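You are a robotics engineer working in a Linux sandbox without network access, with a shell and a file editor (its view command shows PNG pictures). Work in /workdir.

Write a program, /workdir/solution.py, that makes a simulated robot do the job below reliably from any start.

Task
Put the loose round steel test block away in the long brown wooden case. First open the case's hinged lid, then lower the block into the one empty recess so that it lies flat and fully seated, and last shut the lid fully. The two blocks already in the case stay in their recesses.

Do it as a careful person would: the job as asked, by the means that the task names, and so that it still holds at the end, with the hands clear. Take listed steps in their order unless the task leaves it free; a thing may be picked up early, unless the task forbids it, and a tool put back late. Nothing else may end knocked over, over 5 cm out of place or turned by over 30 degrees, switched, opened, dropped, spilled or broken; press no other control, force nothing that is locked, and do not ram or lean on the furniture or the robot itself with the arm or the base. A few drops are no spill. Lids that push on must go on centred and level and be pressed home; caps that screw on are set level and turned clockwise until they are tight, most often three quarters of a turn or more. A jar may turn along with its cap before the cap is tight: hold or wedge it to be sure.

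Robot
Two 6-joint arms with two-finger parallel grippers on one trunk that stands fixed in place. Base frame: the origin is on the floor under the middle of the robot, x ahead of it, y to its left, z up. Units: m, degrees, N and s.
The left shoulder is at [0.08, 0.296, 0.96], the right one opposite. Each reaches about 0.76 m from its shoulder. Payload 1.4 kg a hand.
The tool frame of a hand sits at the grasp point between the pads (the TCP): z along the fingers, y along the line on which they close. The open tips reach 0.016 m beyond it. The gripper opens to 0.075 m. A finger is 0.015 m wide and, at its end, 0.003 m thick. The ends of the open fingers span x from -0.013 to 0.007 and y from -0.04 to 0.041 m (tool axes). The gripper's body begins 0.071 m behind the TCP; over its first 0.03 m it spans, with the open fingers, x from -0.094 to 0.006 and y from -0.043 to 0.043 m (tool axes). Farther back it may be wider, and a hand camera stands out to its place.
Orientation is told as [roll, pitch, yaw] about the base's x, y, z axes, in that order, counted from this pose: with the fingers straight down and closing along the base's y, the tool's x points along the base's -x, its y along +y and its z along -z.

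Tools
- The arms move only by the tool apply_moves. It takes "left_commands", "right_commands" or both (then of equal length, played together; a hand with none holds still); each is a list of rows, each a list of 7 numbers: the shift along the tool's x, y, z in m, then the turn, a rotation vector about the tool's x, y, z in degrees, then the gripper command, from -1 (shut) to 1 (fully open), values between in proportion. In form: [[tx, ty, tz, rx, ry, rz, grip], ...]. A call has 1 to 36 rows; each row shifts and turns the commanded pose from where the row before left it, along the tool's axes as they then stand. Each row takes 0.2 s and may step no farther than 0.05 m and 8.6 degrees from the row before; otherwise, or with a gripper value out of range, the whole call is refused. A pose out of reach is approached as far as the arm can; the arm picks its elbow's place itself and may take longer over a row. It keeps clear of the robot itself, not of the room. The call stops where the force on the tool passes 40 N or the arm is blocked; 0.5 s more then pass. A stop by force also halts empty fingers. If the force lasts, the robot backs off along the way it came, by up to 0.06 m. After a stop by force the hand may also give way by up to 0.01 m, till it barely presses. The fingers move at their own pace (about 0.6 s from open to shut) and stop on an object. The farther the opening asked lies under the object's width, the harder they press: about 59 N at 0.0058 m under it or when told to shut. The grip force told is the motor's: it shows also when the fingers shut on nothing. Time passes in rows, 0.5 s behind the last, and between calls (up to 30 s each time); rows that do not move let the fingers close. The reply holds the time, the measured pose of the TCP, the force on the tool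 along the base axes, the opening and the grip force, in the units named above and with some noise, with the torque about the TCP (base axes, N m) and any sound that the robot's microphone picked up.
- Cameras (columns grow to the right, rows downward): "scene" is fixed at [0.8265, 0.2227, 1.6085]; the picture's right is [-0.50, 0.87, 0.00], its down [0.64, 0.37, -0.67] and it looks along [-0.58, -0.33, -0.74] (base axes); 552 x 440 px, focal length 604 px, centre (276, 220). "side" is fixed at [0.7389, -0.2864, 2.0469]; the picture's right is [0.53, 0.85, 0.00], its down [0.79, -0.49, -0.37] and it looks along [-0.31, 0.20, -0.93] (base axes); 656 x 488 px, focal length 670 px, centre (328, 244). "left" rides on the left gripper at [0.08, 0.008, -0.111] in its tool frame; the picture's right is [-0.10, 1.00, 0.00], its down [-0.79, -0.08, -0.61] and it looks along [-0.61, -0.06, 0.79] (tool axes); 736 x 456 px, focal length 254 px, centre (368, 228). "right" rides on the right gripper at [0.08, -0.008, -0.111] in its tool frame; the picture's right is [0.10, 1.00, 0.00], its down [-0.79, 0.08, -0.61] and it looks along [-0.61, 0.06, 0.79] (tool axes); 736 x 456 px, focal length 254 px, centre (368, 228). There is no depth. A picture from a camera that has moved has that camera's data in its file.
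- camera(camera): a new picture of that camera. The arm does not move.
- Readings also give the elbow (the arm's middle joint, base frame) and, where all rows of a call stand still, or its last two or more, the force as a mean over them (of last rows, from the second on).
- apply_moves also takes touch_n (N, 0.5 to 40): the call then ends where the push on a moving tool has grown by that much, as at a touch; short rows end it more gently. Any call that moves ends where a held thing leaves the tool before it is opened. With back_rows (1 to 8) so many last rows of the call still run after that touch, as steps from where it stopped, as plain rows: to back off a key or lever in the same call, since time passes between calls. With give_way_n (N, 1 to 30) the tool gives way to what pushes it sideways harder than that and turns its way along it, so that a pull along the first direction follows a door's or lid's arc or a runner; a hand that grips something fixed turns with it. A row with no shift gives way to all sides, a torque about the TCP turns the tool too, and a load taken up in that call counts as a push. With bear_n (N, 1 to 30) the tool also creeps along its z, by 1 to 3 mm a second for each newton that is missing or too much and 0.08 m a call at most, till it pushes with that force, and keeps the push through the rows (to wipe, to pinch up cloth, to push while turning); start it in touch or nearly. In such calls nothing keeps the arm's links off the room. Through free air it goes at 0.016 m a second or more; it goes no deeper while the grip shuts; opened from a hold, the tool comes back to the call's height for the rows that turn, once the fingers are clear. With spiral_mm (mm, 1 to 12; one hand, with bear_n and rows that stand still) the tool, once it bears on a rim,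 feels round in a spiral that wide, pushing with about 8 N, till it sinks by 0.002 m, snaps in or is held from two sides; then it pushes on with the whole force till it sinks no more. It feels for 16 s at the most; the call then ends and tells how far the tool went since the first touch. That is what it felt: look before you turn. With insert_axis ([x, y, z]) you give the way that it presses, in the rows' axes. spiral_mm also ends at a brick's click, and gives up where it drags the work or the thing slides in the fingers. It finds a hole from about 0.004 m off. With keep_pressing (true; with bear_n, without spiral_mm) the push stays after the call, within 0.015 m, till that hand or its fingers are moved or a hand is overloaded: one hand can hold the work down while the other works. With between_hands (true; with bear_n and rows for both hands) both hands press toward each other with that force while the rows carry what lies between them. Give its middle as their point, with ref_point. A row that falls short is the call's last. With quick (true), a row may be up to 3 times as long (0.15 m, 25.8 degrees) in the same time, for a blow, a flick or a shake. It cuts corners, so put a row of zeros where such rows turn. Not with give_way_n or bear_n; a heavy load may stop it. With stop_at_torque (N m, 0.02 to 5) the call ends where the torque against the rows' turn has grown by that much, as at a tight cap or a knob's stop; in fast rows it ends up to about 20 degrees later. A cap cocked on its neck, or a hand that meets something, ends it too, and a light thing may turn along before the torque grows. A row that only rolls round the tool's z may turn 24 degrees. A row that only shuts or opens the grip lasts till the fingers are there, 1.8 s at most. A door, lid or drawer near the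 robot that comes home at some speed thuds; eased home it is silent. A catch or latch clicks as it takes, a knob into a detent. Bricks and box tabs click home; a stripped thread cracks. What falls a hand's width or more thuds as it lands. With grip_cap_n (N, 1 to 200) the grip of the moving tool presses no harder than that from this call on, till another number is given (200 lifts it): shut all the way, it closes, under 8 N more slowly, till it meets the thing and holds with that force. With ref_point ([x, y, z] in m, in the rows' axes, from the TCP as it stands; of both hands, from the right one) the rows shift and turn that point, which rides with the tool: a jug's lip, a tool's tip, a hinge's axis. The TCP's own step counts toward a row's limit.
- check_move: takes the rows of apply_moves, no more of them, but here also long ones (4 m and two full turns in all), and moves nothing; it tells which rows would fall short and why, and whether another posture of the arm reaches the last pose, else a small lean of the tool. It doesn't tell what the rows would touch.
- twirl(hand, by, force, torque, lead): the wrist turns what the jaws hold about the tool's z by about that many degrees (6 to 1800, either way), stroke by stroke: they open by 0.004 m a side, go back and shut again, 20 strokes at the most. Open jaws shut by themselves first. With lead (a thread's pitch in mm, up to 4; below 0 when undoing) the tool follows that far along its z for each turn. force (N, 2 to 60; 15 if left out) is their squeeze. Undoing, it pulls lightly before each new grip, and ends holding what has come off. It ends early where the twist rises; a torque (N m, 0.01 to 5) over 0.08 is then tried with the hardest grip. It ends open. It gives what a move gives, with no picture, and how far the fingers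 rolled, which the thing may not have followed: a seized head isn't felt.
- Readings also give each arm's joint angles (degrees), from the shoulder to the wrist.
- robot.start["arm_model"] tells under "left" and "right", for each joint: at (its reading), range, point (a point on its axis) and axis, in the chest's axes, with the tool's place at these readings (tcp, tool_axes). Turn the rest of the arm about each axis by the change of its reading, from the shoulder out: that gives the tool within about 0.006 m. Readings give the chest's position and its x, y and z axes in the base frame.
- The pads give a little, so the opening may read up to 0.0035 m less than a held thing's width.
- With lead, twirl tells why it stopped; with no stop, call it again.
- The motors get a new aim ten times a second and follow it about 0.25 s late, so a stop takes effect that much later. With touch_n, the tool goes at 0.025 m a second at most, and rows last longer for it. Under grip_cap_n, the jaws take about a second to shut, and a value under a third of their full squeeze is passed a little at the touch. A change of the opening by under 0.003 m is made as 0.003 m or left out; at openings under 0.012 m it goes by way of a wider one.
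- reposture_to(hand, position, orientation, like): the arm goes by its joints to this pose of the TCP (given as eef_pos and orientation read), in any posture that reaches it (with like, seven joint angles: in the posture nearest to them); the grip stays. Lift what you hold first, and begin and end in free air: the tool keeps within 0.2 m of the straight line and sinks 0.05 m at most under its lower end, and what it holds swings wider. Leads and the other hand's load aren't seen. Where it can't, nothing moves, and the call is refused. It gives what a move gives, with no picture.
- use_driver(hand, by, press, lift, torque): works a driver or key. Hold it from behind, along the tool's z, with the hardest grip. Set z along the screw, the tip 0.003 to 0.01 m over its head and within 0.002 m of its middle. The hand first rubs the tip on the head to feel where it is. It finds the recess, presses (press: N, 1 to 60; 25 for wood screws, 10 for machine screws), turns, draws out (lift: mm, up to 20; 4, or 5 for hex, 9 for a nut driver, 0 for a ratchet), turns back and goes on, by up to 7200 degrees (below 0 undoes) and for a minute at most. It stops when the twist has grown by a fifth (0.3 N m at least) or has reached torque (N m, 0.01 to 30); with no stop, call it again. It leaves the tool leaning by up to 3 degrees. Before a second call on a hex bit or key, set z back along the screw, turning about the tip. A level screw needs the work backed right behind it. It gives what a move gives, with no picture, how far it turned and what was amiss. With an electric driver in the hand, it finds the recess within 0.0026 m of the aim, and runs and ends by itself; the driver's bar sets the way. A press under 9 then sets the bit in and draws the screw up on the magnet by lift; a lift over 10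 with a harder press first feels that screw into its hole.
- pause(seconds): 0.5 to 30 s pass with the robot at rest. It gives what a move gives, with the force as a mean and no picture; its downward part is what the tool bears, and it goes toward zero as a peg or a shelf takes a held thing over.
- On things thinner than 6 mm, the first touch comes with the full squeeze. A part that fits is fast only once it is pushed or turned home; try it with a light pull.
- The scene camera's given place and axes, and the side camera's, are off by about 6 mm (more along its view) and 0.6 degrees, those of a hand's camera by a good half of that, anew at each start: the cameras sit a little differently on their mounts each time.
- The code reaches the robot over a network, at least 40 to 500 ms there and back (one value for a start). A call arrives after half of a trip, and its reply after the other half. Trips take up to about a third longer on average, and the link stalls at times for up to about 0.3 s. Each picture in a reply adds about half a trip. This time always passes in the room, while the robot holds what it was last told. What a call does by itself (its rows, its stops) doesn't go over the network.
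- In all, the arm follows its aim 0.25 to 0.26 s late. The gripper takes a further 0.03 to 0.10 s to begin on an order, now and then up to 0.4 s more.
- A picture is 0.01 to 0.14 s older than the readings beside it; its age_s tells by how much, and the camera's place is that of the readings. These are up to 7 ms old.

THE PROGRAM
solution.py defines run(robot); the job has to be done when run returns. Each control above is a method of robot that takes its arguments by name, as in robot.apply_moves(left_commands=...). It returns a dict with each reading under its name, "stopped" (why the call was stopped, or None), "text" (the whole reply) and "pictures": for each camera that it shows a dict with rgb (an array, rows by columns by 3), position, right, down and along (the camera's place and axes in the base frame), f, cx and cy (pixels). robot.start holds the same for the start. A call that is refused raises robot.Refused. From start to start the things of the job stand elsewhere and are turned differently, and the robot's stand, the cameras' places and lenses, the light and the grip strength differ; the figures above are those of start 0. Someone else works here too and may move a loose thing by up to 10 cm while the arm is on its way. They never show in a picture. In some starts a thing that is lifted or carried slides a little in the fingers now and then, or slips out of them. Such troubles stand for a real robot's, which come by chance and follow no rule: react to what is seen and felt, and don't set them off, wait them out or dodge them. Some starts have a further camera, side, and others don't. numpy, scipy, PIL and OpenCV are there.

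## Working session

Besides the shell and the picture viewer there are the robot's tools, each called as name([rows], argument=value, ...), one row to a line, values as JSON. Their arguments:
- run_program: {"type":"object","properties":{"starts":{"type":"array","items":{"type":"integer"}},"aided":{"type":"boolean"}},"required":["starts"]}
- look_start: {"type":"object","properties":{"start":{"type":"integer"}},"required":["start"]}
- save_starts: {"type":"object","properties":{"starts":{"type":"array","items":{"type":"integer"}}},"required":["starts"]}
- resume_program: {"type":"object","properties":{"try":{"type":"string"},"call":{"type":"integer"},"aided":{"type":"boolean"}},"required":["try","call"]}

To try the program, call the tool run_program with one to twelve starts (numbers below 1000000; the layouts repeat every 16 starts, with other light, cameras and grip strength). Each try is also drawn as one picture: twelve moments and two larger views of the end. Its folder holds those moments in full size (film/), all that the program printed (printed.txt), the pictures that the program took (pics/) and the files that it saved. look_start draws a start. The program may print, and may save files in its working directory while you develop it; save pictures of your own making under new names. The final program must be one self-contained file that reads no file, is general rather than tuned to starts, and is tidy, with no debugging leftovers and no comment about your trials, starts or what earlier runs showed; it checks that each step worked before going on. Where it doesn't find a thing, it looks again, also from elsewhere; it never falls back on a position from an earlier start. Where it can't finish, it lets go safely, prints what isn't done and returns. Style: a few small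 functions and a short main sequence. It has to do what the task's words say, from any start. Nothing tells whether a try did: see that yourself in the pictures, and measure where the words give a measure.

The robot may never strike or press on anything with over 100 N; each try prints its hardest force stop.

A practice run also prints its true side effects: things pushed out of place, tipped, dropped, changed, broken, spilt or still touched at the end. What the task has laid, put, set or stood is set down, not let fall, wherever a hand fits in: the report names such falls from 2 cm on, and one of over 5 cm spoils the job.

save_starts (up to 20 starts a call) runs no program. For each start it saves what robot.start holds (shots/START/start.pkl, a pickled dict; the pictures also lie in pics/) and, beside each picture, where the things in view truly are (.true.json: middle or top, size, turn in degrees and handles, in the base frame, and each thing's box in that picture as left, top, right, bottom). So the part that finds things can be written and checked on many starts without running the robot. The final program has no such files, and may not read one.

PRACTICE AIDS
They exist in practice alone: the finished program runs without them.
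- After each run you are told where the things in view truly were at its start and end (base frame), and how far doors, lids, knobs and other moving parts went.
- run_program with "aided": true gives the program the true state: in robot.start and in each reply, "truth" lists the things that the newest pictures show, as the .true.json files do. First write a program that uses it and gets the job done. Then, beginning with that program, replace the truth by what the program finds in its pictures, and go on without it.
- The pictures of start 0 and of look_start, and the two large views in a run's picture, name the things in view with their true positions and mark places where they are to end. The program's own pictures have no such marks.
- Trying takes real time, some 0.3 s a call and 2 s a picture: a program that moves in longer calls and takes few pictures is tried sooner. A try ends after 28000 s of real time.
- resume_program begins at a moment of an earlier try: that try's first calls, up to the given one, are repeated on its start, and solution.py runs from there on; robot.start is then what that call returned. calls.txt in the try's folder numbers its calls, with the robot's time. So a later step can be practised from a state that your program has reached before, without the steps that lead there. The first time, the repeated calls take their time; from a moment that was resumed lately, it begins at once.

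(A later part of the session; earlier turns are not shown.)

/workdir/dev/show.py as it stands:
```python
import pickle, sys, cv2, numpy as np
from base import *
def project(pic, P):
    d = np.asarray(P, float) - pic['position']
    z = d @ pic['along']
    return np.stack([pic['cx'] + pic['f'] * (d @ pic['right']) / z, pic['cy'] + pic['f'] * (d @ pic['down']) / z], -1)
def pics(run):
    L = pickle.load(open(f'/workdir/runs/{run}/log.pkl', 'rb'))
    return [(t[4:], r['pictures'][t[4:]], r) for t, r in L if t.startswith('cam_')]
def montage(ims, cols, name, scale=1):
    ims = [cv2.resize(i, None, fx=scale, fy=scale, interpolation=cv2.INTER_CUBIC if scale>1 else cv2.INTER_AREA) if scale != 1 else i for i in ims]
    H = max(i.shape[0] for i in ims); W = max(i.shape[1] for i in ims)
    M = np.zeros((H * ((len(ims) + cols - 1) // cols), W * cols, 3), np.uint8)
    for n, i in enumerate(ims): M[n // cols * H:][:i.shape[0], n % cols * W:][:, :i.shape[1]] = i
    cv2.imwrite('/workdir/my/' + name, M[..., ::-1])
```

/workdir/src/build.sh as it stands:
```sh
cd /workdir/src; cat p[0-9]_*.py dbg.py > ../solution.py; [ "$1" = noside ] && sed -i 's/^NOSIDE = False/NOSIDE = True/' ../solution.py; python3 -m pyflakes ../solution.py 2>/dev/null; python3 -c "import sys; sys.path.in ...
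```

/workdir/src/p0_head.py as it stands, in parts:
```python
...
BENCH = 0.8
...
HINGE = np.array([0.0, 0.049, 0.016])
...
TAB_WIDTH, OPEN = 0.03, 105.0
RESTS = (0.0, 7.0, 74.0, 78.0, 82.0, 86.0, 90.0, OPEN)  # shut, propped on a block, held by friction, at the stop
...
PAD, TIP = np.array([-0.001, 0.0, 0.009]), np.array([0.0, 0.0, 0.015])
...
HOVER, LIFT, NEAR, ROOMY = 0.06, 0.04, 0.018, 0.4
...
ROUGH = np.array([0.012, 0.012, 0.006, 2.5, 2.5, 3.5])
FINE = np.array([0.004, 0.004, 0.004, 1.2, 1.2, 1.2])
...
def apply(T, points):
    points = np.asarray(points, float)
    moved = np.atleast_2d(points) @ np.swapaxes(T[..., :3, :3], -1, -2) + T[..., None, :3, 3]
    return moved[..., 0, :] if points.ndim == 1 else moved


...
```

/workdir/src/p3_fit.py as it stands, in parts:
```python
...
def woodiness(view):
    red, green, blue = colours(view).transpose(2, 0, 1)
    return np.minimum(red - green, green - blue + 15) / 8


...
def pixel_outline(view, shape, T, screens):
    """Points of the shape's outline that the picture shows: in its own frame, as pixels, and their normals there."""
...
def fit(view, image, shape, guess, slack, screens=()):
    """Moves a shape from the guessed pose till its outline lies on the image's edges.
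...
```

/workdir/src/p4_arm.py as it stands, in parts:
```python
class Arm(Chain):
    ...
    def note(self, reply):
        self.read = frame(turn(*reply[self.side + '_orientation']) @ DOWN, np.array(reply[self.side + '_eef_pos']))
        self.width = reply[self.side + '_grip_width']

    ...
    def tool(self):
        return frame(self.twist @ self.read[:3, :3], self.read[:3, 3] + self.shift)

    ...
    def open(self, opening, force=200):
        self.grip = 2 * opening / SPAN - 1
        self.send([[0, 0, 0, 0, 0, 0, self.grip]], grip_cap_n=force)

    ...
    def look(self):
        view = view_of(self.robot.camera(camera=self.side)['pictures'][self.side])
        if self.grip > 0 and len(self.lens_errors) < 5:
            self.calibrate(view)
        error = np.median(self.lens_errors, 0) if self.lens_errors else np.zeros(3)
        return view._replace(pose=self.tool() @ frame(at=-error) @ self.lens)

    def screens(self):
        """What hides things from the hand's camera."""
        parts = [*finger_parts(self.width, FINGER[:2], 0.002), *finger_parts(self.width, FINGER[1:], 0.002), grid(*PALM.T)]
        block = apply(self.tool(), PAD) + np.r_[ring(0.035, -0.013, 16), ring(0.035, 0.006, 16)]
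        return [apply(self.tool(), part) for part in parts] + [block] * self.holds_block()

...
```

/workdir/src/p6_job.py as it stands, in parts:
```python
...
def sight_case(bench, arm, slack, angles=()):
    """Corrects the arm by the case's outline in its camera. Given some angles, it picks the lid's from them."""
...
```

```bash
cd /workdir/src; cat p5_plan.py p6_job.py dbg.py
```

```text
# ---------------------------------------------------------------- planning

def plan_route(arm, goal, boxes):
    """Poses from here to the goal and their ease: the joints' straight way, bowed by random trials."""
    line = arm.pose(np.linspace(arm.joints(arm.tool()), arm.joints(goal), 25))
    waves = np.sin(np.pi * np.outer(np.linspace(0, 1, 25), [1, 2, 3])) / [1, 2, 3]
    bow = np.zeros((1, 3, 3))
    for size in np.geomspace(0.1, 0.005, 16):
        bows = np.r_[bow, bow + RANDOM.normal(0, size, (24, 3, 3))]
        routes = frame(at=waves @ bows) @ line
        ease = arm.ease(routes, boxes, passing=True)
        best = (np.exp(-4 * ease).mean(1) + 0.3 * norm(bows, axis=(1, 2))).argmin()
        bow = bows[best, None]
    return routes[best], ease[best]


def pinch(angle, gap, flip, tilt, skew):
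    """Poses in the case's frame that hold the lid's tab by its ends, or stand `gap` off; and how well they hold it.

    The tab turns between the very tips of the fingers, whose corners have to clear the lid's front."""
    lid, attack = lid_frame(angle), np.radians(tilt + angle)
    R = spin(np.expand_dims(skew, -1) * lid[..., :3, 1]) @ turn(x=tilt) @ turn(z=90 + flip) @ DOWN
    inward = np.einsum('...ij,...i', R, lid[..., :3, 1])
    out = np.minimum(TAB[1], LID[0, 1] - 0.001 - (inward @ (FINGERTIP - TIP).T).max(-1))
    stagger = TAB_WIDTH / 2 * np.sin(np.radians(np.abs(skew)))
    at = apply(lid, vector(0, out, TAB[2] - stagger * np.cos(attack))[..., None, :])[..., 0, :]
    hold = np.minimum(2 - np.abs(stagger * np.sin(attack)) / 0.004, (out + 0.064) / 0.004)
    near = np.minimum(gap, NEAR)
    return frame(R, at + vector(0, -0.6 * near, near), TIP + vector(0, 0, gap - near)), np.where(gap > 0, 2, hold)


def plan_swing(bench, arm, end):
    """The roomiest stations (arguments of `pinch`) for swinging the lid to that angle, with their cost and ease."""
    case, boxes = bench.case, bench.boxes(arm)
    angles, gaps = np.pad(np.linspace(bench.angle, end, 12), 2, 'edge'), np.r_[HOVER, NEAR, np.zeros(12), NEAR, HOVER]
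    styles = grid([0, 180], np.arange(-90, 91, 5), np.arange(-30, 31, 6))
    T, hold = pinch(angles, gaps, *styles.T[..., None])
    ease = np.minimum(hold, arm.ease(case @ T, boxes + [(case, BASE), (case @ lid_frame(angles), LID)], 0.045))
    twist = np.interp(styles[:, 1:2] + angles, [0, 50, 140, 155, 185], [0.2, 0, 0, 0.06, 0.5]) + np.abs(styles) @ [[1e-4], [0], [1 / 150]]
    costs = np.exp(np.where(gaps == HOVER, 1, 0) - 3 * ease) + 1000 * (ease < 0.1) + twist * (gaps == 0)
    change = np.abs(styles[:, None] - styles)
    jumps = change ** 2 @ [0, 2e-4, 6e-4] + 1e6 * (change > [0, 15, 6]).any(-1)
    total, routes = costs[:, 0], np.arange(len(styles))[:, None]
    for cost in costs.T[1:]:
        before = (total + jumps).argmin(1)
        total, routes = (total + jumps).min(1) + cost, np.c_[routes[before], np.arange(len(styles))]
    route = routes[total.argmin()]
    return total.min() + 2 * arm.mishaps, np.c_[angles, gaps, styles[route]], ease[route, np.arange(len(route))].min()


def arc(stations):
    """Poses that carry the tab through the stations: to just short of the open lid's stop, or slowly right home."""
    angles = stations[:, 0]
    if angles[-1]:
        steps = np.r_[angles[0] + 4:90:4.5, 90:100]
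    else:
        steps = np.r_[angles[0] - 4:14:-4.5, min(angles[0], 14):4:-1, 4:-4:-0.4]
    return pinch(steps, *(np.interp(steps, np.sort(angles), column[np.argsort(angles)]) for column in stations.T[1:]))[0]


def raised(T, height):
    return frame(at=height * UP) @ T


def best_grasps(bench, arm, feet, angle):
    """For each tilt of the hand and each place where the block may stand: the roomiest grasp and its ease."""
    tilts, headings = np.array([0, 10, 20, 30, 35, 40, 45, 50])[:, None, None], np.arange(0, 360, 10)
    height = 0.0015 + 0.01 * np.sin(np.radians(tilts + 45))
    T = frame(turn(y=-tilts, z=headings) @ DOWN, feet[:, None] + height[..., None] * UP, PAD)
    boxes = bench.boxes(arm, angle)
    tips = apply(inv(bench.case) @ T, PAD + grid([-0.007, 0.007], [-0.039, 0.039], [0]))
    gaps = [norm((tips - recess)[..., :2], axis=-1) - RADIUS for recess in bench.taken()]
    gap = np.min([np.abs(box_distance(np.eye(4), WALLS, tips)) - 0.003, *gaps], axis=(0, -1))
    ease = np.min([arm.ease(T, boxes, 0.07), arm.ease(raised(T, LIFT), boxes), 0.2 + gap / 0.008], axis=0)
    best = ease.argmax(2)[..., None]
    return np.take_along_axis(T, best[..., None, None], 2)[:, :, 0], np.minimum(ease.max(2), 1) - tilts[..., 0] / 500


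Carry = namedtuple('Carry', 'ease arm pick place goal')


def plan_carries(bench, foot, goals, angle):
    """For each goal, the roomiest way to carry the block there from `foot`, level, with the lid at that angle."""
    options = []
    for arm in bench.arms:
        for T, ease in zip(*best_grasps(bench, arm, np.r_[[foot], goals], angle)):
            options.append([Carry(min(ease[0], ease[i]) - 0.1 * arm.mishaps, arm, T[0], T[i], goal) for i, goal in enumerate(goals, 1)])
    return [max(ways, key=lambda way: way.ease) for ways in zip(*options)]


def plan_carry(bench, angle):
    """The block's next trip, with the lid at that angle: into the recess, or to a free spot from which that is easier."""
    foot, recess = bench.block[:3, 3], apply(bench.case, bench.recess)
    ways = plan_carries(bench, foot, [recess], OPEN) if angle else []
    if not ways or ways[0].ease < 0.5:
        spots = bench.spots(0.04, 0.06)
        spots = spots[(box_distance(bench.case, BASE, spots) > 0.07) & (norm(spots - foot, axis=1) > 0.04)]
        spots = spots[np.argsort(norm(spots - foot, axis=1))[:48:2]]
        for there, onward in zip(plan_carries(bench, foot, spots, angle), plan_carries(bench, recess, spots, OPEN)):
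            ways.append(there._replace(ease=min(there.ease, onward.ease) - 0.1 - 0.5 * norm(there.goal - foot)))
    return max(ways, key=lambda way: way.ease)


# ---------------------------------------------------------------- the job

class Bench:
    """The robot's arms and what is known of the things in front of them."""

    def __init__(self, robot):
        self.robot, self.arms = robot, [Arm(robot, side) for side in ('right', 'left')]
        self.tester = self.case = self.angle = self.block = None
        self.recess, self.seen_inside = RECESSES[0], False
        self.seated, self.tries, self.misses = False, 0, []

    def boxes(self, arm, angle=None):
        """What the arm has to keep off; with the lid's angle, the case too."""
        boxes = [(self.tester, box) for box in TESTER] + [(np.eye(4), box) for box in TRUNK]
        boxes += [(frame(at=other.home[:3, 3]), PARKED) for other in self.arms if other is not arm]
        return boxes if angle is None else boxes + [(self.case, BASE), (self.case @ lid_frame(angle), LID)]

    def taken(self):
        return RECESSES[(RECESSES != self.recess).any(1)]

    def spots(self, step, margin):
        """Places on the free part of the bench, at least `margin` from its edges and the tester."""
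        return apply(self.tester, grid(np.arange(margin - 0.19, 0.25, step), np.arange(margin - 0.65, -margin, step), [BENCH]))


def travel(bench, arm, goal):
    """Takes the hand to the goal by a free way."""
    route, ease = plan_route(arm, goal, bench.boxes(arm, bench.angle))
    if ease.min() < min(ease[0], ease[-1], ROOMY) - 0.25:
        arm.mishaps += 1
        raise Trouble(f'no free way for the {arm.side} arm')
    arm.drive(arm.joints_for(route[1:]), 0.03)
    arm.check_at(goal, 0.04)


def set_down(arm):
    """Lowers the block till it sinks no more, and lets go."""
    start, heights = arm.tool(), [np.inf] * 4 + [0.0]
    while heights[-5] - heights[-1] > 0.004:
        arm.drive(arm.joints_for(raised(start, heights[-1] - 0.005)[None]), 0.003)
        heights.append((arm.tool() - start)[2, 3])
    arm.open(RELEASE)


def withdraw(bench):
    """Lets go, lifts the hands clear and parks them."""
    for arm in bench.arms:
        if arm.holds_block():
            set_down(arm)
        if arm.grip < 0:
            arm.open(0.05)
        if norm((arm.read - arm.home)[:3, 3]) > 0.06:
            arm.move(raised(arm.tool(), np.clip(BENCH + 0.08 - arm.tool()[2, 3], 0, HOVER)), within=0.009)
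            arm.drive(arm.joints_for(plan_route(arm, arm.home, bench.boxes(arm, bench.angle))[0][1:]), 0.03)
        arm.forget()


def draw_in(arm):
    """Parks an arm before the bench is known: first toward its shoulder, then round."""
    now, home = arm.joints(arm.read), arm.joints(arm.home)
    arm.sweep(np.r_[now[0], home[1:5], now[5]])
    arm.sweep(home)


def look_from(bench, place):
    goal = frame(turn(y=-20) @ DOWN, place)
    arm = max(bench.arms, key=lambda arm: arm.ease(goal, bench.boxes(arm)))
    travel(bench, arm, goal)
    view = arm.look()
    withdraw(bench)
    return view


def locate(bench, views):
    """Finds the case and the loose block in the views; returns the poorer of their ratings."""
    case, angle, case_score, views = find_case(views)
    if case_score < 0.4:
        return 0.0
    if angle == 0 and bench.case is not None and case[:3, 1] @ bench.case[:3, 1] < 0:
        case = case @ ABOUT
    bench.case = case
    if bench.angle is None or abs(bench.angle - angle) > OPEN / 2:
        bench.angle = angle
    if angle == OPEN and not bench.seen_inside:
        bench.recess, bench.seen_inside = find_recess(views, case), True
    if bench.seated:
        return case_score + 0.15
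    feet = bench.spots(0.002, 0.005)
    feet[box_distance(case, BASE, feet) < 0.01] += bench.recess * UP
    doubt = 1.0 * (norm(feet[:, None] - apply(case, bench.taken()), axis=-1).min(1) < 0.03)
    for miss in bench.misses:
        doubt += 0.08 * (norm(feet - miss, axis=1) < 0.02)
    bench.block, block_score = find_block(views, feet, doubt)
    if block_score < 0.45:
        bench.block = None
    return min(case_score + 0.15, block_score)


def survey(bench):
    """Looks over the bench with the fixed cameras, and with the hands' cameras where a doubt is left."""
    names = [name for name in bench.robot.start['pictures'] if name not in ('left', 'right')]
    views = [view_of(bench.robot.camera(camera=name)['pictures'][name]) for name in names]
    if bench.tester is None:
        bench.tester, score = find_tester(views, [arm.look() for arm in bench.arms])
    score = locate(bench, views)
    for place in VANTAGES:
        if score < 0.72:
            views.append(look_from(bench, place))
            score = locate(bench, views)
    if score == 0:
        raise Trouble('the case is not to be seen')


def sight_case(bench, arm, slack, angles=()):
    """Corrects the arm by the case's outline in its camera. Given some angles, it picks the lid's from them."""
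    view, fits = arm.look(), []
    for angle in angles or [bench.angle]:
        shape = partial(case_outline, angle)
        seen, share = fit(view, woodiness(view), shape, bench.case, slack, arm.screens())
        in_view = min(len(pixel_outline(view, shape, seen, arm.screens())[0]) / 100, 1)
        fits.append((share * in_view + 0.06 * (angle in (0, OPEN)), angle, seen))
    share, angle, seen = max(fits, key=lambda item: item[0])
    if share < 0.55:
        raise Trouble('the case does not show as expected')
    bench.angle = angle
    arm.correct(bench.case, seen)
    return view._replace(pose=bench.case @ inv(seen) @ view.pose)


def sight_block(view, arm, guess, slack, least):
    seen, share = fit(view, np.log(colours(view)) / 0.1, block_outline, guess, slack, arm.screens())
    if share < least:
        raise Trouble('the block does not show as expected')
    return seen


def inspect(bench, arm):
    """Measures where the block lies in the case, and whether it is seated."""
    view, recess = sight_case(bench, arm, ROUGH), apply(bench.case, bench.recess)
    eye = view.pose[:3, 3] - THICK * UP
    foot = apply(sight_block(view, arm, bench.block, 1.5 * FINE, 0.5), THICK * UP) - THICK * UP
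    if foot[2] < bench.block[2, 3] + 0.004:
        foot = eye + (foot - eye) * (bench.block[2, 3] - eye[2]) / (foot - eye)[2]
    bench.block, bench.seated = frame(at=foot), norm(foot - recess) < min(0.004 + 0.001 * bench.tries, 0.008)
    note('seated', bench.seated, (foot - recess) @ bench.case[:3, :3] * 1000); neighbours(bench, arm, view)


def swing_lid(bench, end):
    """Pinches the lid's tab by its ends, carries it round to that angle and looks where the lid has come to rest."""
    _, stations, ease, arm = min(((*plan_swing(bench, arm, end), arm) for arm in bench.arms), key=lambda plan: plan[0])
    if ease < -0.2:
        raise Trouble("no arm can work the lid's tab")
    arm.open(0.05)
    travel(bench, arm, bench.case @ pinch(*stations[0])[0])
    sight_case(bench, arm, ROUGH, RESTS)
    if abs(bench.angle - stations[0, 0]) > 2:
        raise Trouble('the lid does not stand as expected')
    arm.move(bench.case @ pinch(*stations[1])[0], within=0.001)
    free_sag = arm.sag()
    for _ in range(2):
        view = sight_case(bench, arm, FINE)
        arm.move(bench.case @ pinch(*stations[2])[0], within=0.001)
    arm.open(0, force=14)
    if abs(arm.width - TAB_WIDTH) > 0.005:
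        if not bench.angle and brass(view, bench.case, ON_TAB) < brass(view, bench.case, ON_TAB + [0.04, 0, 0]) + 0.03:
            bench.case = bench.case @ ABOUT
        raise Trouble("the fingers missed the lid's tab")
    try:
        arm.drive(arm.joints_for(bench.case @ arc(stations[2:-2])), 0.012, free_sag)
    finally:
        arm.open(0.045)
        sight_case(bench, arm, FINE, RESTS); note('lid', bench.angle)
    for station in stations[-2:]:
        arm.move(bench.case @ pinch(*station)[0], within=0.01)
    if bench.angle and not end:
        bench.seated = False


def pick_up(bench, arm, grasp):
    """Closes in on the block by sight, grips it by its rim and lifts it; a block that is seated is left as it is."""
    arm.open(SPAN)
    travel(bench, arm, raised(grasp, HOVER))
    guess = bench.block
    bench.misses.append(guess[:3, 3])
    if box_distance(bench.case, BASE, guess[:3, 3]) < RADIUS:
        inspect(bench, arm)
        if bench.seated:
            return
        grasp = bench.block @ inv(guess) @ grasp
        arm.move(raised(grasp, 0.025))
        sight_case(bench, arm, FINE)
    else:
        arm.correct(guess, sight_block(arm.look(), arm, guess, ROUGH, max(0.9 - 0.1 * len(bench.misses), 0.6)))
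        arm.move(raised(grasp, 0.025))
        arm.correct(guess, sight_block(arm.look(), arm, guess, FINE, 0.6))
    arm.move(grasp)
    arm.check_at(grasp, 0.005)
    arm.open(0)
    if not arm.holds_block():
        raise Trouble('the fingers missed the block')
    bench.misses.clear()
    arm.move(raised(grasp, LIFT), within=0.01)


def carry_block(bench, way):
    """Carries the block as planned; one that is put into the recess is checked there."""
    arm, to_recess = way.arm, box_distance(bench.case, BASE, way.goal) < 0
    pick_up(bench, arm, way.pick)
    if bench.seated:
        return
    try:
        travel(bench, arm, raised(way.place, LIFT))
        for height, slack in ((0.018, ROUGH), (0.002, FINE)) if to_recess else ():
            sight_case(bench, arm, slack)
            arm.move(raised(way.place, height), within=0.001)
    except Trouble:
        if arm.holds_block():
            travel(bench, arm, raised(way.pick, LIFT))
        raise
    if to_recess:
        arm.open(RELEASE)
    else:
        set_down(arm)
    arm.move(raised(way.place, HOVER), within=0.02)
    if to_recess:
        bench.block, bench.tries = frame(at=way.goal), bench.tries + 1
        inspect(bench, arm)


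def advance(bench):
    """Takes the next step that the state of the case and the block calls for."""
    if bench.seated:
        return swing_lid(bench, 0)
    if 0 < bench.angle < OPEN:
        return swing_lid(bench, OPEN)
    if bench.block is None and bench.angle:
        raise Trouble('the block is not to be seen')
    way = None if bench.block is None else plan_carry(bench, OPEN)
    if way and way.ease < 0.15 and box_distance(bench.case, BASE, bench.block[:3, 3]) > RADIUS:
        clear_of_lid = plan_carry(bench, 0)
        if clear_of_lid.ease > way.ease + 0.1:
            return swing_lid(bench, 0) if bench.angle else carry_block(bench, clear_of_lid)
    if not bench.angle:
        return swing_lid(bench, OPEN)
    if way.ease < -0.1:
        raise Trouble('no arm can take the block')
    return carry_block(bench, way)


def run(robot):
    bench = Bench(robot)
    for arm in bench.arms:
        draw_in(arm)
    for _ in range(18):
        try:
            withdraw(bench)
            survey(bench)
            if bench.seated and not bench.angle:
                return
            advance(bench)
        except (Trouble, robot.Refused) as trouble:
            print('Trying again:', trouble); note('TROUBLE', trouble)
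    with suppress(Trouble, robot.Refused):
        withdraw(bench)
    print('Not done:', 'the lid is not shut' if bench.seated else 'the block is not seated in its recess, with the lid shut on it')


import pickle
LOG = []
NOSIDE = False
class Spy:
    def __init__(self, robot):
        self._r = robot; self.start = robot.start; self.Refused = robot.Refused; self.last = robot.start
        if NOSIDE: self.start['pictures'].pop('side', None)
        LOG.append(('start', robot.start))
    def __getattr__(self, name):
        def call(**k):
            r = getattr(self._r, name)(**k)
            if name == 'camera':
                r['reading'] = self.last; LOG.append(('cam_' + k['camera'], r))
            else:
                self.last = r; r['args'] = k; LOG.append((name, r))
                extra = [l for l in r['text'].split('\n') if not l.startswith(('time', 'left_', 'right_', 'chest')) and 'joints allow' not in l]
                if extra or r['stopped']: note('   !!', r['time'], r['stopped'], extra)
            return r
        return call
def note(*a):
    LOG.append(('note', ' '.join(str(x) for x in a)))
_fit = fit
def fit(view, image, shape, guess, slack, screens=()):
    T, share = _fit(view, image, shape, guess, slack, screens)
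    if len(screens):
        eye = apply(inv(T), view.pose[:3, 3]); E = shape(eye, [apply(inv(T), p) for p in screens])
        p = apply(view.pose, [0, -0.01, 0.15])
        LOG.append(('fit', dict(kind='case' if image.ndim == 2 else 'block', share=share, n=len(E), ang=getattr(shape, 'args', [None])[0], px=project(view, apply(T, E[:, 0])) if len(E) else np.zeros((0, 2)),
                    d=(apply(T @ inv(guess), p) - p) * 1000 if image.ndim == 2 else (T - guess)[:3, 3] * 1000, r=rotvec(T @ inv(guess)), T=T, guess=guess, view=tuple(view._replace(rgb=None)), screens=screens, slack=slack)))
    return T, share
def _wrap(name, show):
    f = globals()[name]
    def g(*a, **k):
        r = f(*a, **k); note(name, *show(a, r)); return r
    globals()[name] = g
def _xy(T): return np.r_[T[:2, 3] * 1000, rotvec(T)[2]].round(1)
_wrap('find_tester', lambda a, r: (_xy(r[0]), round(float(r[1]), 2)))
_wrap('find_case', lambda a, r: (_xy(r[0]), r[1], round(float(r[2]), 2)))
_wrap('brass', lambda a, r: (len(a[2]), round(float(r), 2)))
_wrap('find_block', lambda a, r: (_xy(r[0]), round(float(r[1]), 2)))
_wrap('plan_route', lambda a, r: (a[0].side, np.round([r[1][0], r[1].min(), r[1][-1]], 2)))
_wrap('plan_carry', lambda a, r: (r.arm.side, round(r.ease, 2), r.goal * 1000, 'tilt', round(np.degrees(np.arccos(-r.pick[2, 2])))))
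_wrap('plan_swing', lambda a, r: (a[1].side, round(r[0], 2), round(r[2], 2)))
def neighbours(bench, arm, view):
    out = []
    for rec in bench.taken():
        g = frame(at=apply(bench.case, rec)); T, s = _fit(view, np.log(colours(view)) / 0.1, block_outline, g, FINE, arm.screens())
        eye = view.pose[:3, 3] - THICK * UP; foot = apply(T, THICK * UP) - THICK * UP
        foot = eye + (foot - eye) * (g[2, 3] - eye[2]) / (foot - eye)[2]
        out.append(f'{norm(foot - g[:3, 3]) * 1000:.0f}' + '?' * int(s < 0.65))
    note('nb', *out)
_move, _open = Arm.move, Arm.open
def move(self, goal, *a, **k):
    n = len(LOG); _move(self, goal, *a, **k)
    note('  move', len(LOG) - n, 'err', (apply(self.tool(), PAD) - apply(goal, PAD)) * 1000, rotvec(self.tool() @ inv(goal)), 'F', self.robot.last[self.side + '_ft_force'])
def open_(self, *a, **k):
    _open(self, *a, **k); note('  grip', self.width, self.robot.last[self.side + '_grasp_force'])
Arm.move, Arm.open = move, open_
_run = run
def run(robot):
    np.set_printoptions(suppress=True, precision=1, linewidth=200)
    spy = Spy(robot)
    try: _run(spy)
    finally:
        print('t', spy.last['time']); pickle.dump(LOG, open('log.pkl', 'wb'))
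```

```bash
cd /workdir/src; python3 - <<'E'
s=open('p6_job.py').read()
s=s.replace('''def sight_case(bench, arm, slack, angles=()):
    """Corrects the arm by the case's outline in its camera. Given some angles, it picks the lid's from them."""
    view, fits = arm.look(), []
    for angle in angles or [bench.angle]:
        shape = partial(case_outline, angle)
        seen, share = fit(view, woodiness(view), shape, bench.case, slack, arm.screens())
        in_view = min(len(pixel_outline(view, shape, seen, arm.screens())[0]) / 100, 1)
        fits.append((share * in_view + 0.06 * (angle in (0, OPEN)), angle, seen))
''','''def sight_case(bench, arm, slack, lid_near=None):
    """Corrects the arm by the case's outline in its camera; given a rough angle, it also tells where the lid rests."""
    view, fits = arm.look(), []
    for angle in [bench.angle] if lid_near is None else [rest for rest in RESTS if abs(rest - lid_near) < 60]:
        seen, share = fit(view, woodiness(view), partial(case_outline, angle), bench.case, slack, arm.screens())
        fits.append((share + 0.06 * (angle in (0, OPEN)), angle, seen))
''')
s=s.replace("sight_case(bench, arm, ROUGH, RESTS)","sight_case(bench, arm, ROUGH, bench.angle)")
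s=s.replace("        sight_case(bench, arm, FINE, RESTS); note('lid', bench.angle)","""        _, behind, above = apply(inv(bench.case) @ arm.tool(), TIP) - HINGE
        sight_case(bench, arm, FINE, np.degrees(np.arctan2(above, -behind))); note('lid', bench.angle)""")
s=s.replace("abs(bench.angle - angle) > OPEN / 2","abs(bench.angle - angle) > 16")
s=s.replace("np.clip(BENCH + 0.08 - arm.tool()[2, 3], 0, HOVER)","np.clip(BENCH + 0.08 - arm.tool()[2, 3], 0.025, HOVER)")
open('p6_job.py','w').write(s)
E
cat brief.py; sh build.sh; ls ../runs | tail -3
```

```text
import sys,re,glob; from rep import *
for run in sorted(glob.glob(f'/workdir/runs/{sys.argv[1]}_start*'),key=lambda p:int(p.split('start')[1])):
    out=[]; n=-1; best={}; L=log(run.split('/')[-1]); carry=None
    for k,r in L:
        if k.startswith('cam_'): n+=1
        if k=='fit': best[n,r['kind']]=max(best.get((n,r['kind']),0),r['share'])
    n=-1
    for k,r in L:
        if k.startswith('cam_'): n+=1
        if k=='fit' and r['share']==best[n,r['kind']] and r['share']<(0.62 if r['kind']=='case' else 0.75): out.append(f"#{n}{r['kind'][0]}{r['share']:.2f}")
        if k!='note': continue
        if r.startswith('seated'): out.append(f'#{n} '+re.sub(r'\s+',' ',r[7:]).replace(' 0. ]',']'))
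        elif r.startswith('nb'): out[-1]+=' '+r
        elif r.startswith('lid') and r[4:] not in ('0.0','105.0'): out.append(r)
        elif r.startswith('TROUBLE'): out.append(f'#{n} T:'+('LEFT' if 'left the tool' in r else r[8:34]))
        elif r.startswith('plan_carry'):
            w=r.split(); c=f'{w[1][0]}{w[2]}t{w[-1]}'+(' relay' if '800.' in r.split(']')[0][-6:] else '')
            if (c!=carry and (float(w[2])<0.7 or 'relay' in c)) or carry is None: out.append(c)
            carry=c
        elif r.startswith('plan_swing') and 'S' in sys.argv: out.append(r[11:])
        elif r.startswith('find_block') and float(r.split()[-1])<0.72: out.append('blk'+r.split()[-1])
        elif '!!' in r: out+= [f'#{n}{w}' for w in ('stretched','leant','force') if w in r]+['~']*('thud' in r)
    s=int(run.split('start')[1]); print(f'{s}({s%16}):',' | '.join(out))
022_start110
022_start29
022_start97
```

run_program(starts=[101,202,212,213,218,221])

```text
start 101: the program ran to its end; ended at 177 s after 72 calls; force stops 0; side effects: none; picture: runs/023_start101/film.png
truly, at the start (base frame, m): block case lid middle [0.631, 0.015, 0.828], turned to -0.0 degrees (shut 0.0, open 105.0); middle range test block middle [0.441, -0.043, 0.806], turned 119.0 degrees; block case top [0.631, 0.015, 0.807], turned -143.0 degrees; load lever middle [0.516, 0.211, 0.942], turned to -0.0 degrees (shut 0.0, open 60.0); handwheel middle [0.475, 0.35, 1.009], turned to -0.0 degrees (shut -1350.0, open 1560.0); anvil middle [0.478, 0.35, 1.129], slid to -0.0 (shut -0.03, open 0.035); test block case middle [0.631, 0.015, 0.808], turned -143.0 degrees
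truly, at the end (base frame, m): block case lid middle [0.631, 0.015, 0.828], turned to -0.0 degrees (shut 0.0, open 105.0); block case top [0.631, 0.015, 0.807], turned -143.0 degrees; handwheel middle [0.475, 0.35, 1.009], turned to -0.0 degrees (shut -1350.0, open 1560.0); anvil middle [0.478, 0.35, 1.129], slid to -0.0 (shut -0.03, open 0.035); load lever middle [0.516, 0.211, 0.942], turned to -0.0 degrees (shut 0.0, open 60.0)
truly, parts that move: block case lid turns from 0 (shut) to 105 (open) degrees: -0 at the start, -0 to 105 on the way, -0 at the end; load lever turns from 0 (shut) to 60 (open) degrees: -0 at the start, -0 to -0 on the way, -0 at the end; handwheel turns from -1350 (shut) to 1560 (open) degrees: -0 at the start, -0 to -0 on the way, -0 at the end; anvil slides from -30 (shut) to 35 (open) mm: -0 at the start, -0 to -0 on the way, -0 at the end
Trying again: stopped in row 31 (left hand): the held thing left the tool; the commanded pose is now the measured one
Trying again: stopped in row 33 (left hand): the held thing left the tool; the commanded pose is now the measured one
t 176.4

start 202: the program ran to its end; ended at 281 s after 112 calls; force stops 0; side effects: none; picture: runs/023_start202/film.png
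truly, at the start (base frame, m): block case lid middle [0.553, -0.11, 0.828], turned to -0.0 degrees (shut 0.0, open 105.0); middle range test block middle [0.454, 0.065, 0.806], turned -63.0 degrees; block case top [0.553, -0.11, 0.807], turned 25.0 degrees; handwheel middle [0.475, 0.35, 1.009], turned to -0.0 degrees (shut -1350.0, open 1560.0); anvil middle [0.478, 0.35, 1.129], slid to -0.0 (shut -0.03, open 0.035); load lever middle [0.516, 0.211, 0.942], turned to -0.0 degrees (shut 0.0, open 60.0); test block case middle [0.553, -0.11, 0.808], turned 25.0 degrees; load dial middle [0.5, 0.222, 1.41], turned to 60.0 degrees (shut -60.0, open 60.0)
truly, at the end (base frame, m): block case lid middle [0.555, -0.108, 0.828], turned to -0.0 degrees (shut 0.0, open 105.0); block case top [0.555, -0.108, 0.807], turned 24.0 degrees; handwheel middle [0.475, 0.35, 1.009], turned to -0.0 degrees (shut -1350.0, open 1560.0); anvil middle [0.478, 0.35, 1.129], slid to -0.0 (shut -0.03, open 0.035); load lever middle [0.516, 0.211, 0.942], turned to -0.0 degrees (shut 0.0, open 60.0); test block case middle [0.555, -0.108, 0.808], turned 24.0 degrees
truly, parts that move: block case lid turns from 0 (shut) to 105 (open) degrees: -0 at the start, -0 to 105 on the way, -0 at the end; handwheel turns from -1350 (shut) to 1560 (open) degrees: -0 at the start, -0 to -0 on the way, -0 at the end; anvil slides from -30 (shut) to 35 (open) mm: -0 at the start, -0 to -0 on the way, -0 at the end; load lever turns from 0 (shut) to 60 (open) degrees: -0 at the start, -0 to -0 on the way, -0 at the end; load dial turns from -60 (shut) to 60 (open) degrees: 60 at the start, 60 to 60 on the way, 60 at the end
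Trying again: stopped in row 33 (right hand): the held thing left the tool; the commanded pose is now the measured one
Trying again: the lid does not stand as expected
t 280.5

start 212: the program ran to its end; ended at 187 s after 85 calls; force stops 0; side effects: none; picture: runs/023_start212/film.png
truly, at the start (base frame, m): block case lid middle [0.582, 0.173, 0.828], turned to -0.0 degrees (shut 0.0, open 105.0); middle range test block middle [0.358, 0.079, 0.806], turned 68.0 degrees; block case top [0.582, 0.173, 0.807], turned -70.0 degrees; load lever middle [0.466, 0.311, 0.942], turned to -0.0 degrees (shut 0.0, open 60.0); handwheel middle [0.424, 0.45, 1.009], turned to -0.0 degrees (shut -1350.0, open 1560.0); anvil middle [0.428, 0.45, 1.129], slid to -0.0 (shut -0.03, open 0.035); magnifying glass middle [0.67, -0.169, 0.809], turned 5.0 degrees; test block case middle [0.582, 0.173, 0.808], turned -70.0 degrees
truly, at the end (base frame, m): block case lid middle [0.582, 0.173, 0.828], turned to -0.0 degrees (shut 0.0, open 105.0); block case top [0.582, 0.173, 0.807], turned -70.0 degrees; load lever middle [0.466, 0.311, 0.942], turned to -0.0 degrees (shut 0.0, open 60.0); handwheel middle [0.424, 0.45, 1.009], turned to -0.0 degrees (shut -1350.0, open 1560.0); anvil middle [0.428, 0.45, 1.129], slid to -0.0 (shut -0.03, open 0.035); test block case middle [0.582, 0.173, 0.808], turned -70.0 degrees
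truly, parts that move: block case lid turns from 0 (shut) to 105 (open) degrees: -0 at the start, -0 to 105 on the way, -0 at the end; load lever turns from 0 (shut) to 60 (open) degrees: -0 at the start, -0 to -0 on the way, -0 at the end; handwheel turns from -1350 (shut) to 1560 (open) degrees: -0 at the start, -0 to -0 on the way, -0 at the end; anvil slides from -30 (shut) to 35 (open) mm: -0 at the start, -0 to -0 on the way, -0 at the end; spare wall switch turns from 0 (shut) to 10 (open) degrees: -0 at the start, -0 to -0 on the way, -0 at the end
t 186.8

start 213: the program ran to its end; ended at 218 s after 84 calls; force stops 0; side effects: none; picture: runs/023_start213/film.png
truly, at the start (base frame, m): block case lid middle [0.631, 0.015, 0.828], turned to -0.0 degrees (shut 0.0, open 105.0); middle range test block middle [0.441, -0.043, 0.806], turned 119.0 degrees; block case top [0.631, 0.015, 0.807], turned -143.0 degrees; load lever middle [0.516, 0.211, 0.942], turned to -0.0 degrees (shut 0.0, open 60.0); handwheel middle [0.475, 0.35, 1.009], turned to -0.0 degrees (shut -1350.0, open 1560.0); anvil middle [0.478, 0.35, 1.129], slid to -0.0 (shut -0.03, open 0.035); test block case middle [0.631, 0.015, 0.808], turned -143.0 degrees; load dial middle [0.5, 0.222, 1.41], turned to 60.0 degrees (shut -60.0, open 60.0)
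truly, at the end (base frame, m): block case lid middle [0.63, 0.016, 0.828], turned to -0.0 degrees (shut 0.0, open 105.0); block case top [0.631, 0.016, 0.807], turned -143.0 degrees; handwheel middle [0.475, 0.35, 1.009], turned to -0.0 degrees (shut -1350.0, open 1560.0); anvil middle [0.478, 0.35, 1.129], slid to -0.0 (shut -0.03, open 0.035); load lever middle [0.516, 0.211, 0.942], turned to -0.0 degrees (shut 0.0, open 60.0)
truly, parts that move: block case lid turns from 0 (shut) to 105 (open) degrees: -0 at the start, -0 to 105 on the way, -0 at the end; load lever turns from 0 (shut) to 60 (open) degrees: -0 at the start, -0 to -0 on the way, -0 at the end; handwheel turns from -1350 (shut) to 1560 (open) degrees: -0 at the start, -0 to -0 on the way, -0 at the end; anvil slides from -30 (shut) to 35 (open) mm: -0 at the start, -0 to -0 on the way, -0 at the end; load dial turns from -60 (shut) to 60 (open) degrees: 60 at the start, 60 to 60 on the way, 60 at the end
Trying again: stopped in row 36 (left hand): the held thing left the tool; the commanded pose is now the measured one
Trying again: stopped in row 21 (left hand): the held thing left the tool; the commanded pose is now the measured one
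t 216.8

start 218: the program ran to its end; ended at 251 s after 113 calls; force stops 0; side effects: none; picture: runs/023_start218/film.png
truly, at the start (base frame, m): block case lid middle [0.553, -0.11, 0.828], turned to -0.0 degrees (shut 0.0, open 105.0); middle range test block middle [0.454, 0.065, 0.806], turned -63.0 degrees; block case top [0.553, -0.11, 0.807], turned 25.0 degrees; handwheel middle [0.475, 0.35, 1.009], turned to -0.0 degrees (shut -1350.0, open 1560.0); anvil middle [0.478, 0.35, 1.129], slid to -0.0 (shut -0.03, open 0.035); load lever middle [0.516, 0.211, 0.942], turned to -0.0 degrees (shut 0.0, open 60.0); test block case middle [0.553, -0.11, 0.808], turned 25.0 degrees
truly, at the end (base frame, m): block case lid middle [0.555, -0.108, 0.828], turned to -0.0 degrees (shut 0.0, open 105.0); block case top [0.555, -0.108, 0.807], turned 26.0 degrees; handwheel middle [0.475, 0.35, 1.009], turned to -0.0 degrees (shut -1350.0, open 1560.0); anvil middle [0.478, 0.35, 1.129], slid to -0.0 (shut -0.03, open 0.035); load lever middle [0.516, 0.211, 0.942], turned to -0.0 degrees (shut 0.0, open 60.0); test block case middle [0.555, -0.108, 0.808], turned 26.0 degrees
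truly, parts that move: block case lid turns from 0 (shut) to 105 (open) degrees: -0 at the start, -0 to 105 on the way, -0 at the end; handwheel turns from -1350 (shut) to 1560 (open) degrees: -0 at the start, -0 to -0 on the way, -0 at the end; anvil slides from -30 (shut) to 35 (open) mm: -0 at the start, -0 to -0 on the way, -0 at the end; load lever turns from 0 (shut) to 60 (open) degrees: -0 at the start, -0 to -0 on the way, -0 at the end
Trying again: the fingers missed the lid's tab
t 250.6

start 221: the program ran to its end; ended at 308 s after 125 calls; force stops 0; side effects: none; picture: runs/023_start221/film.png
truly, at the start (base frame, m): block case lid middle [0.524, -0.083, 0.828], turned to -0.0 degrees (shut 0.0, open 105.0); middle range test block middle [0.431, 0.053, 0.806], turned 9.0 degrees; block case top [0.524, -0.082, 0.807], turned -6.0 degrees; load lever middle [0.466, 0.261, 0.942], turned to -0.0 degrees (shut 0.0, open 60.0); handwheel middle [0.425, 0.4, 1.009], turned to -0.0 degrees (shut -1350.0, open 1560.0); anvil middle [0.428, 0.4, 1.129], slid to -0.0 (shut -0.03, open 0.035); test block case middle [0.524, -0.082, 0.808], turned -6.0 degrees
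truly, at the end (base frame, m): block case lid middle [0.524, -0.082, 0.828], turned to -0.0 degrees (shut 0.0, open 105.0); middle range test block middle [0.524, -0.081, 0.813], turned 124.0 degrees; block case top [0.524, -0.082, 0.807], turned -6.0 degrees; handwheel middle [0.425, 0.4, 1.009], turned to -0.0 degrees (shut -1350.0, open 1560.0); load lever middle [0.466, 0.261, 0.942], turned to -0.0 degrees (shut 0.0, open 60.0); anvil middle [0.428, 0.4, 1.129], slid to -0.0 (shut -0.03, open 0.035); test block case middle [0.524, -0.082, 0.808], turned -6.0 degrees
truly, parts that move: block case lid turns from 0 (shut) to 105 (open) degrees: -0 at the start, -0 to 105 on the way, -0 at the end; load lever turns from 0 (shut) to 60 (open) degrees: -0 at the start, -0 to -0 on the way, -0 at the end; handwheel turns from -1350 (shut) to 1560 (open) degrees: -0 at the start, -0 to -0 on the way, -0 at the end; anvil slides from -30 (shut) to 35 (open) mm: -0 at the start, -0 to -0 on the way, -0 at the end; diamond indenter slides from 0 (shut) to 5 (open) mm: -0 at the start, -0 to -0 on the way, -0 at the end
Trying again: the block does not show as expected
t 307.4
```

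```bash
cd /workdir/src; python3 brief.py 023; cat rep.py; python3 rep.py 023_start213 | head -120
```

```text
101(5): l0.91t45 | #7 T:LEFT | blk0.2 | #14 True [ 0.6 -1.6] nb 1 1 | ~ | #20 T:LEFT
202(10): r0.91t45 | lid 82.0 | #7 T:LEFT | #10 T:the lid does not stand as  | blk0.21 | #23 True [-1. -0.8] nb 1 1 | ~
212(4): l0.91t45 | blk0.2 | #14 True [2.2 2.4] nb 1 1
213(5): l0.91t45 | #7 T:LEFT | blk0.25 | #14 True [-1.2 -0.5] nb 2 1 | ~ | #20 T:LEFT
218(10): r0.92t40 | #6 T:the fingers missed the lid | blk0.2 | #19 True [-3.7 -2.9] nb 1 2
221(13): l0.49t45 relay | blk0.23 | blk0.68 | l0.62t45 relay | r0.62t30 | #15b0.66 | #15 T:the block does not show as | #18b0.72 | #19b0.67 | #22 True [-0.3 0.4] nb 1 2 | ~
import sys,glob,pickle,cv2,numpy as np
from collections import namedtuple
sys.path.insert(0,'/workdir/dev')
from show import montage
View = namedtuple('View', 'rgb pose focal centre')
class U(pickle.Unpickler):
    def find_class(s,m,n): return View if n=='View' else super().find_class(m,n)
def log(run):
    run=sorted(glob.glob(f'/workdir/runs/*{run}'))[-1]
    return U(open(run+'/log.pkl','rb')).load()
if __name__=='__main__':
  np.set_printoptions(suppress=True,precision=1,linewidth=200)
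  L=log(sys.argv[1]); ims=[]; n=0; quiet='q' in sys.argv[2:]
  best={}; m=-1
  for k,r in L:
    m+=k.startswith('cam_')
    if k=='fit': best[m,r['kind']]=max(best.get((m,r['kind']),0),r['share'])
  for k,r in L:
    if k=='note' and not (quiet and r.startswith('  move')): print(r)
    elif k.startswith('cam_'): ims.append(r['pictures'][k[4:]]['rgb'].copy()); cv2.putText(ims[-1],str(len(ims)-1),(5,30),0,1,(255,255,0),2)
    elif k=='fit' and ims and r['share']==best[len(ims)-1,r['kind']]:
        print(f" fit#{len(ims)-1} {r['kind']} {r['share']:.2f} n{r['n']} a{r.get('ang')}",r['d'],r['r'])
        for p in r['px']:
            if np.abs(p).max()<5000: cv2.circle(ims[-1],tuple(np.int32(p+.5)),1,(255,0,0) if r['kind']=='case' else (0,0,255),-1)
  sel=[int(a) for a in sys.argv[2:] if a.isdigit()]
  montage([ims[i] for i in sel] if sel else ims,min(len(sel),3) if sel else 5,'rep.png',(1 if len(sel)<7 else .66) if sel else 0.5)
find_tester [546.7 235.3   0.1] 0.69
brass 19 0.11
brass 19 0.21
brass 19 0.04
brass 19 0.03
find_case [ 634.4   16.  -142.8] 0.0 0.96
find_block [443.9 -45.8   0. ] 0.87
plan_carry left 0.91 [634.4  16.  807. ] tilt 45
plan_swing right 7040.13 -0.69
plan_swing left 2.51 0.32
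  grip 0.05 0.0
plan_route left [0.8 0.8 1.1]
 fit#4 case 0.92 n221 a0.0 [-3.1 -6.1 10.3] [-1.3 -3.1  0.6]
  move 4 err [ 4.5 -1.3  5. ] [-0.1 -1.   0.2] F [0.6, 0.4, -1.4]
 fit#5 case 0.83 n242 a0.0 [-0.1 -2.4  2.6] [-0.1 -0.5  0.2]
  move 4 err [-2.6 -0.9 -3.6] [ 0.   0.5 -0. ] F [2.6, -1.1, -1.5]
 fit#6 case 0.81 n234 a0.0 [ 0.3 -2.9 -1.5] [-0.1 -0.1 -0.2]
  move 4 err [-1.5 -0.1 -3.4] [-0.1  0.3 -0.1] F [-8.5, 3.8, 1.6]
  grip 0.0297 15.3
   !! 68.9 stopped in row 36 (left hand): the held thing left the tool; the commanded pose is now the measured one ['stopped in row 36 (left hand): the held thing left the tool; the commanded pose is now the measured one']
  grip 0.0444 0.0
 fit#7 case 0.73 n586 a105.0 [-2.8 -0.8  5.7] [-0.3  0.5  0.3]
lid 105.0
TROUBLE stopped in row 36 (left hand): the held thing left the tool; the commanded pose is now the measured one
  move 2 err [0.1 0.6 0.3] [-0.1 -0.3  0.2] F [1.2, -0.1, 2.1]
plan_route left [0.6 0.6 0.9]
find_case [ 634.8   15.6 -142.8] 105.0 0.96
find_block [630.8  17.6   0. ] 0.25
find_block [696.2  62.1   0. ] 0.88
find_block [573.4 -30.9   0. ] 0.98
find_block [441.9 -41.8   0. ] 0.89
plan_carry left 0.91 [634.8  15.6 807. ] tilt 45
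  grip 0.0745 0.1
plan_route left [0.5 0.5 2.3]
 fit#10 block 1.00 n96 aNone [ -0.4 -18.5  11.1] [-2.5 -2.6 -0.2]
  move 1 err [ 0.  -1.4  0.4] [ 0.1 -0.3  0.4] F [-1.0, 1.6, 2.4]
 fit#11 block 1.00 n96 aNone [-2.5 -0.4  2.3] [-0.3 -0.1  0. ]
  move 1 err [-0.3 -0.6  0.6] [-0.2 -0.1 -0.3] F [-0.5, -1.3, 2.9]
  grip 0.0626 52.6
  move 2 err [-1.3  0.8 -1.1] [-0.   0.3 -0. ] F [-0.7, 0.6, -6.1]
plan_route left [1.4 0.9 0.9]
 fit#12 case 0.77 n340 a105.0 [1.4 7.6 2.3] [ 1.2 -0.9  1.1]
  move 4 err [ 0.3  1.3 -0. ] [ 0.2 -0.1  0.1] F [0.3, 0.3, -4.5]
 fit#13 case 0.77 n319 a105.0 [ 0.2 -0.1  1.4] [-0.  -0.4  0.3]
  move 4 err [0.1 1.5 1.5] [-0.1 -0.3  0. ] F [-0.8, 0.5, -3.7]
  grip 0.0721 0.0
  move 2 err [ 0.5 -0.   2.5] [ 0.  -0.4  0.2] F [-5.1, 3.1, 0.8]
 fit#14 case 0.71 n445 a105.0 [-1.9 -1.  -2.4] [-0.2  0.4 -0.4]
 fit#14 block 0.88 n96 aNone [ 0.7  1.3 -0.1] [1.  0.4 0. ]
seated True [-1.2 -0.5  0. ]
nb 2 1
  move 1 err [ 0.8 -0.   0. ] [-0.1 -0.2 -0. ] F [-3.2, 1.9, -2.9]
plan_route left [0.7 0.7 0.9]
find_case [ 634.8   15.6 -142.8] 105.0 0.82
plan_swing right 7039.76 -0.68
plan_swing left 2.52 0.32
  grip 0.05 0.0
plan_route left [0.4 0.4 1.3]
 fit#17 case 0.75 n547 a105.0 [ -8.7 -10.1  16.2] [-1.6 -3.1  0.7]
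  move 3 err [ 0.1  0.2 -1. ] [-0.1 -0.   0.1] F [-0.2, 0.2, 2.5]
 fit#18 case 0.96 n651 a105.0 [-0.4 -0.6  3.7] [-0.1  0.2 -0.1]
  move 4 err [ 0.7  1.4 -0.9] [ 0.1  0.4 -0. ] F [-6.6, 2.1, -0.1]
 fit#19 case 0.97 n657 a105.0 [ 1.9  1.7 -1.2] [-0.   0.   0.2]
  move 1 err [ 0.3  0.3 -0.3] [-0.2  0.   0. ] F [4.9, -3.0, -0.2]
  grip 0.0297 11.9
   !! 203.4 stopped in row 21 (left hand): the held thing left the tool; the commanded pose is now the measured one ['heard: thud', 'stopped in row 21 (left hand): the held thing left the tool; the commanded pose is now the measured one']
  grip 0.0451 0.0
 fit#20 case 0.86 n249 a0.0 [ 2.8  1.  -8. ] [ 0.5 -0.9  0.1]
lid 0.0
TROUBLE stopped in row 21 (left hand): the held thing left the tool; the commanded pose is now the measured one
  move 1 err [ 3.5 -1.4  6.6] [-0.5 -1.2 -0.1] F [-0.3, 0.4, -2.4]
plan_route left [0.2 0.2 0.9]
brass 19 0.03
brass 19 0.04
brass 19 0.1
brass 19 0.21
find_case [ 634.8   17.5 -142.8] 0.0 0.96
```

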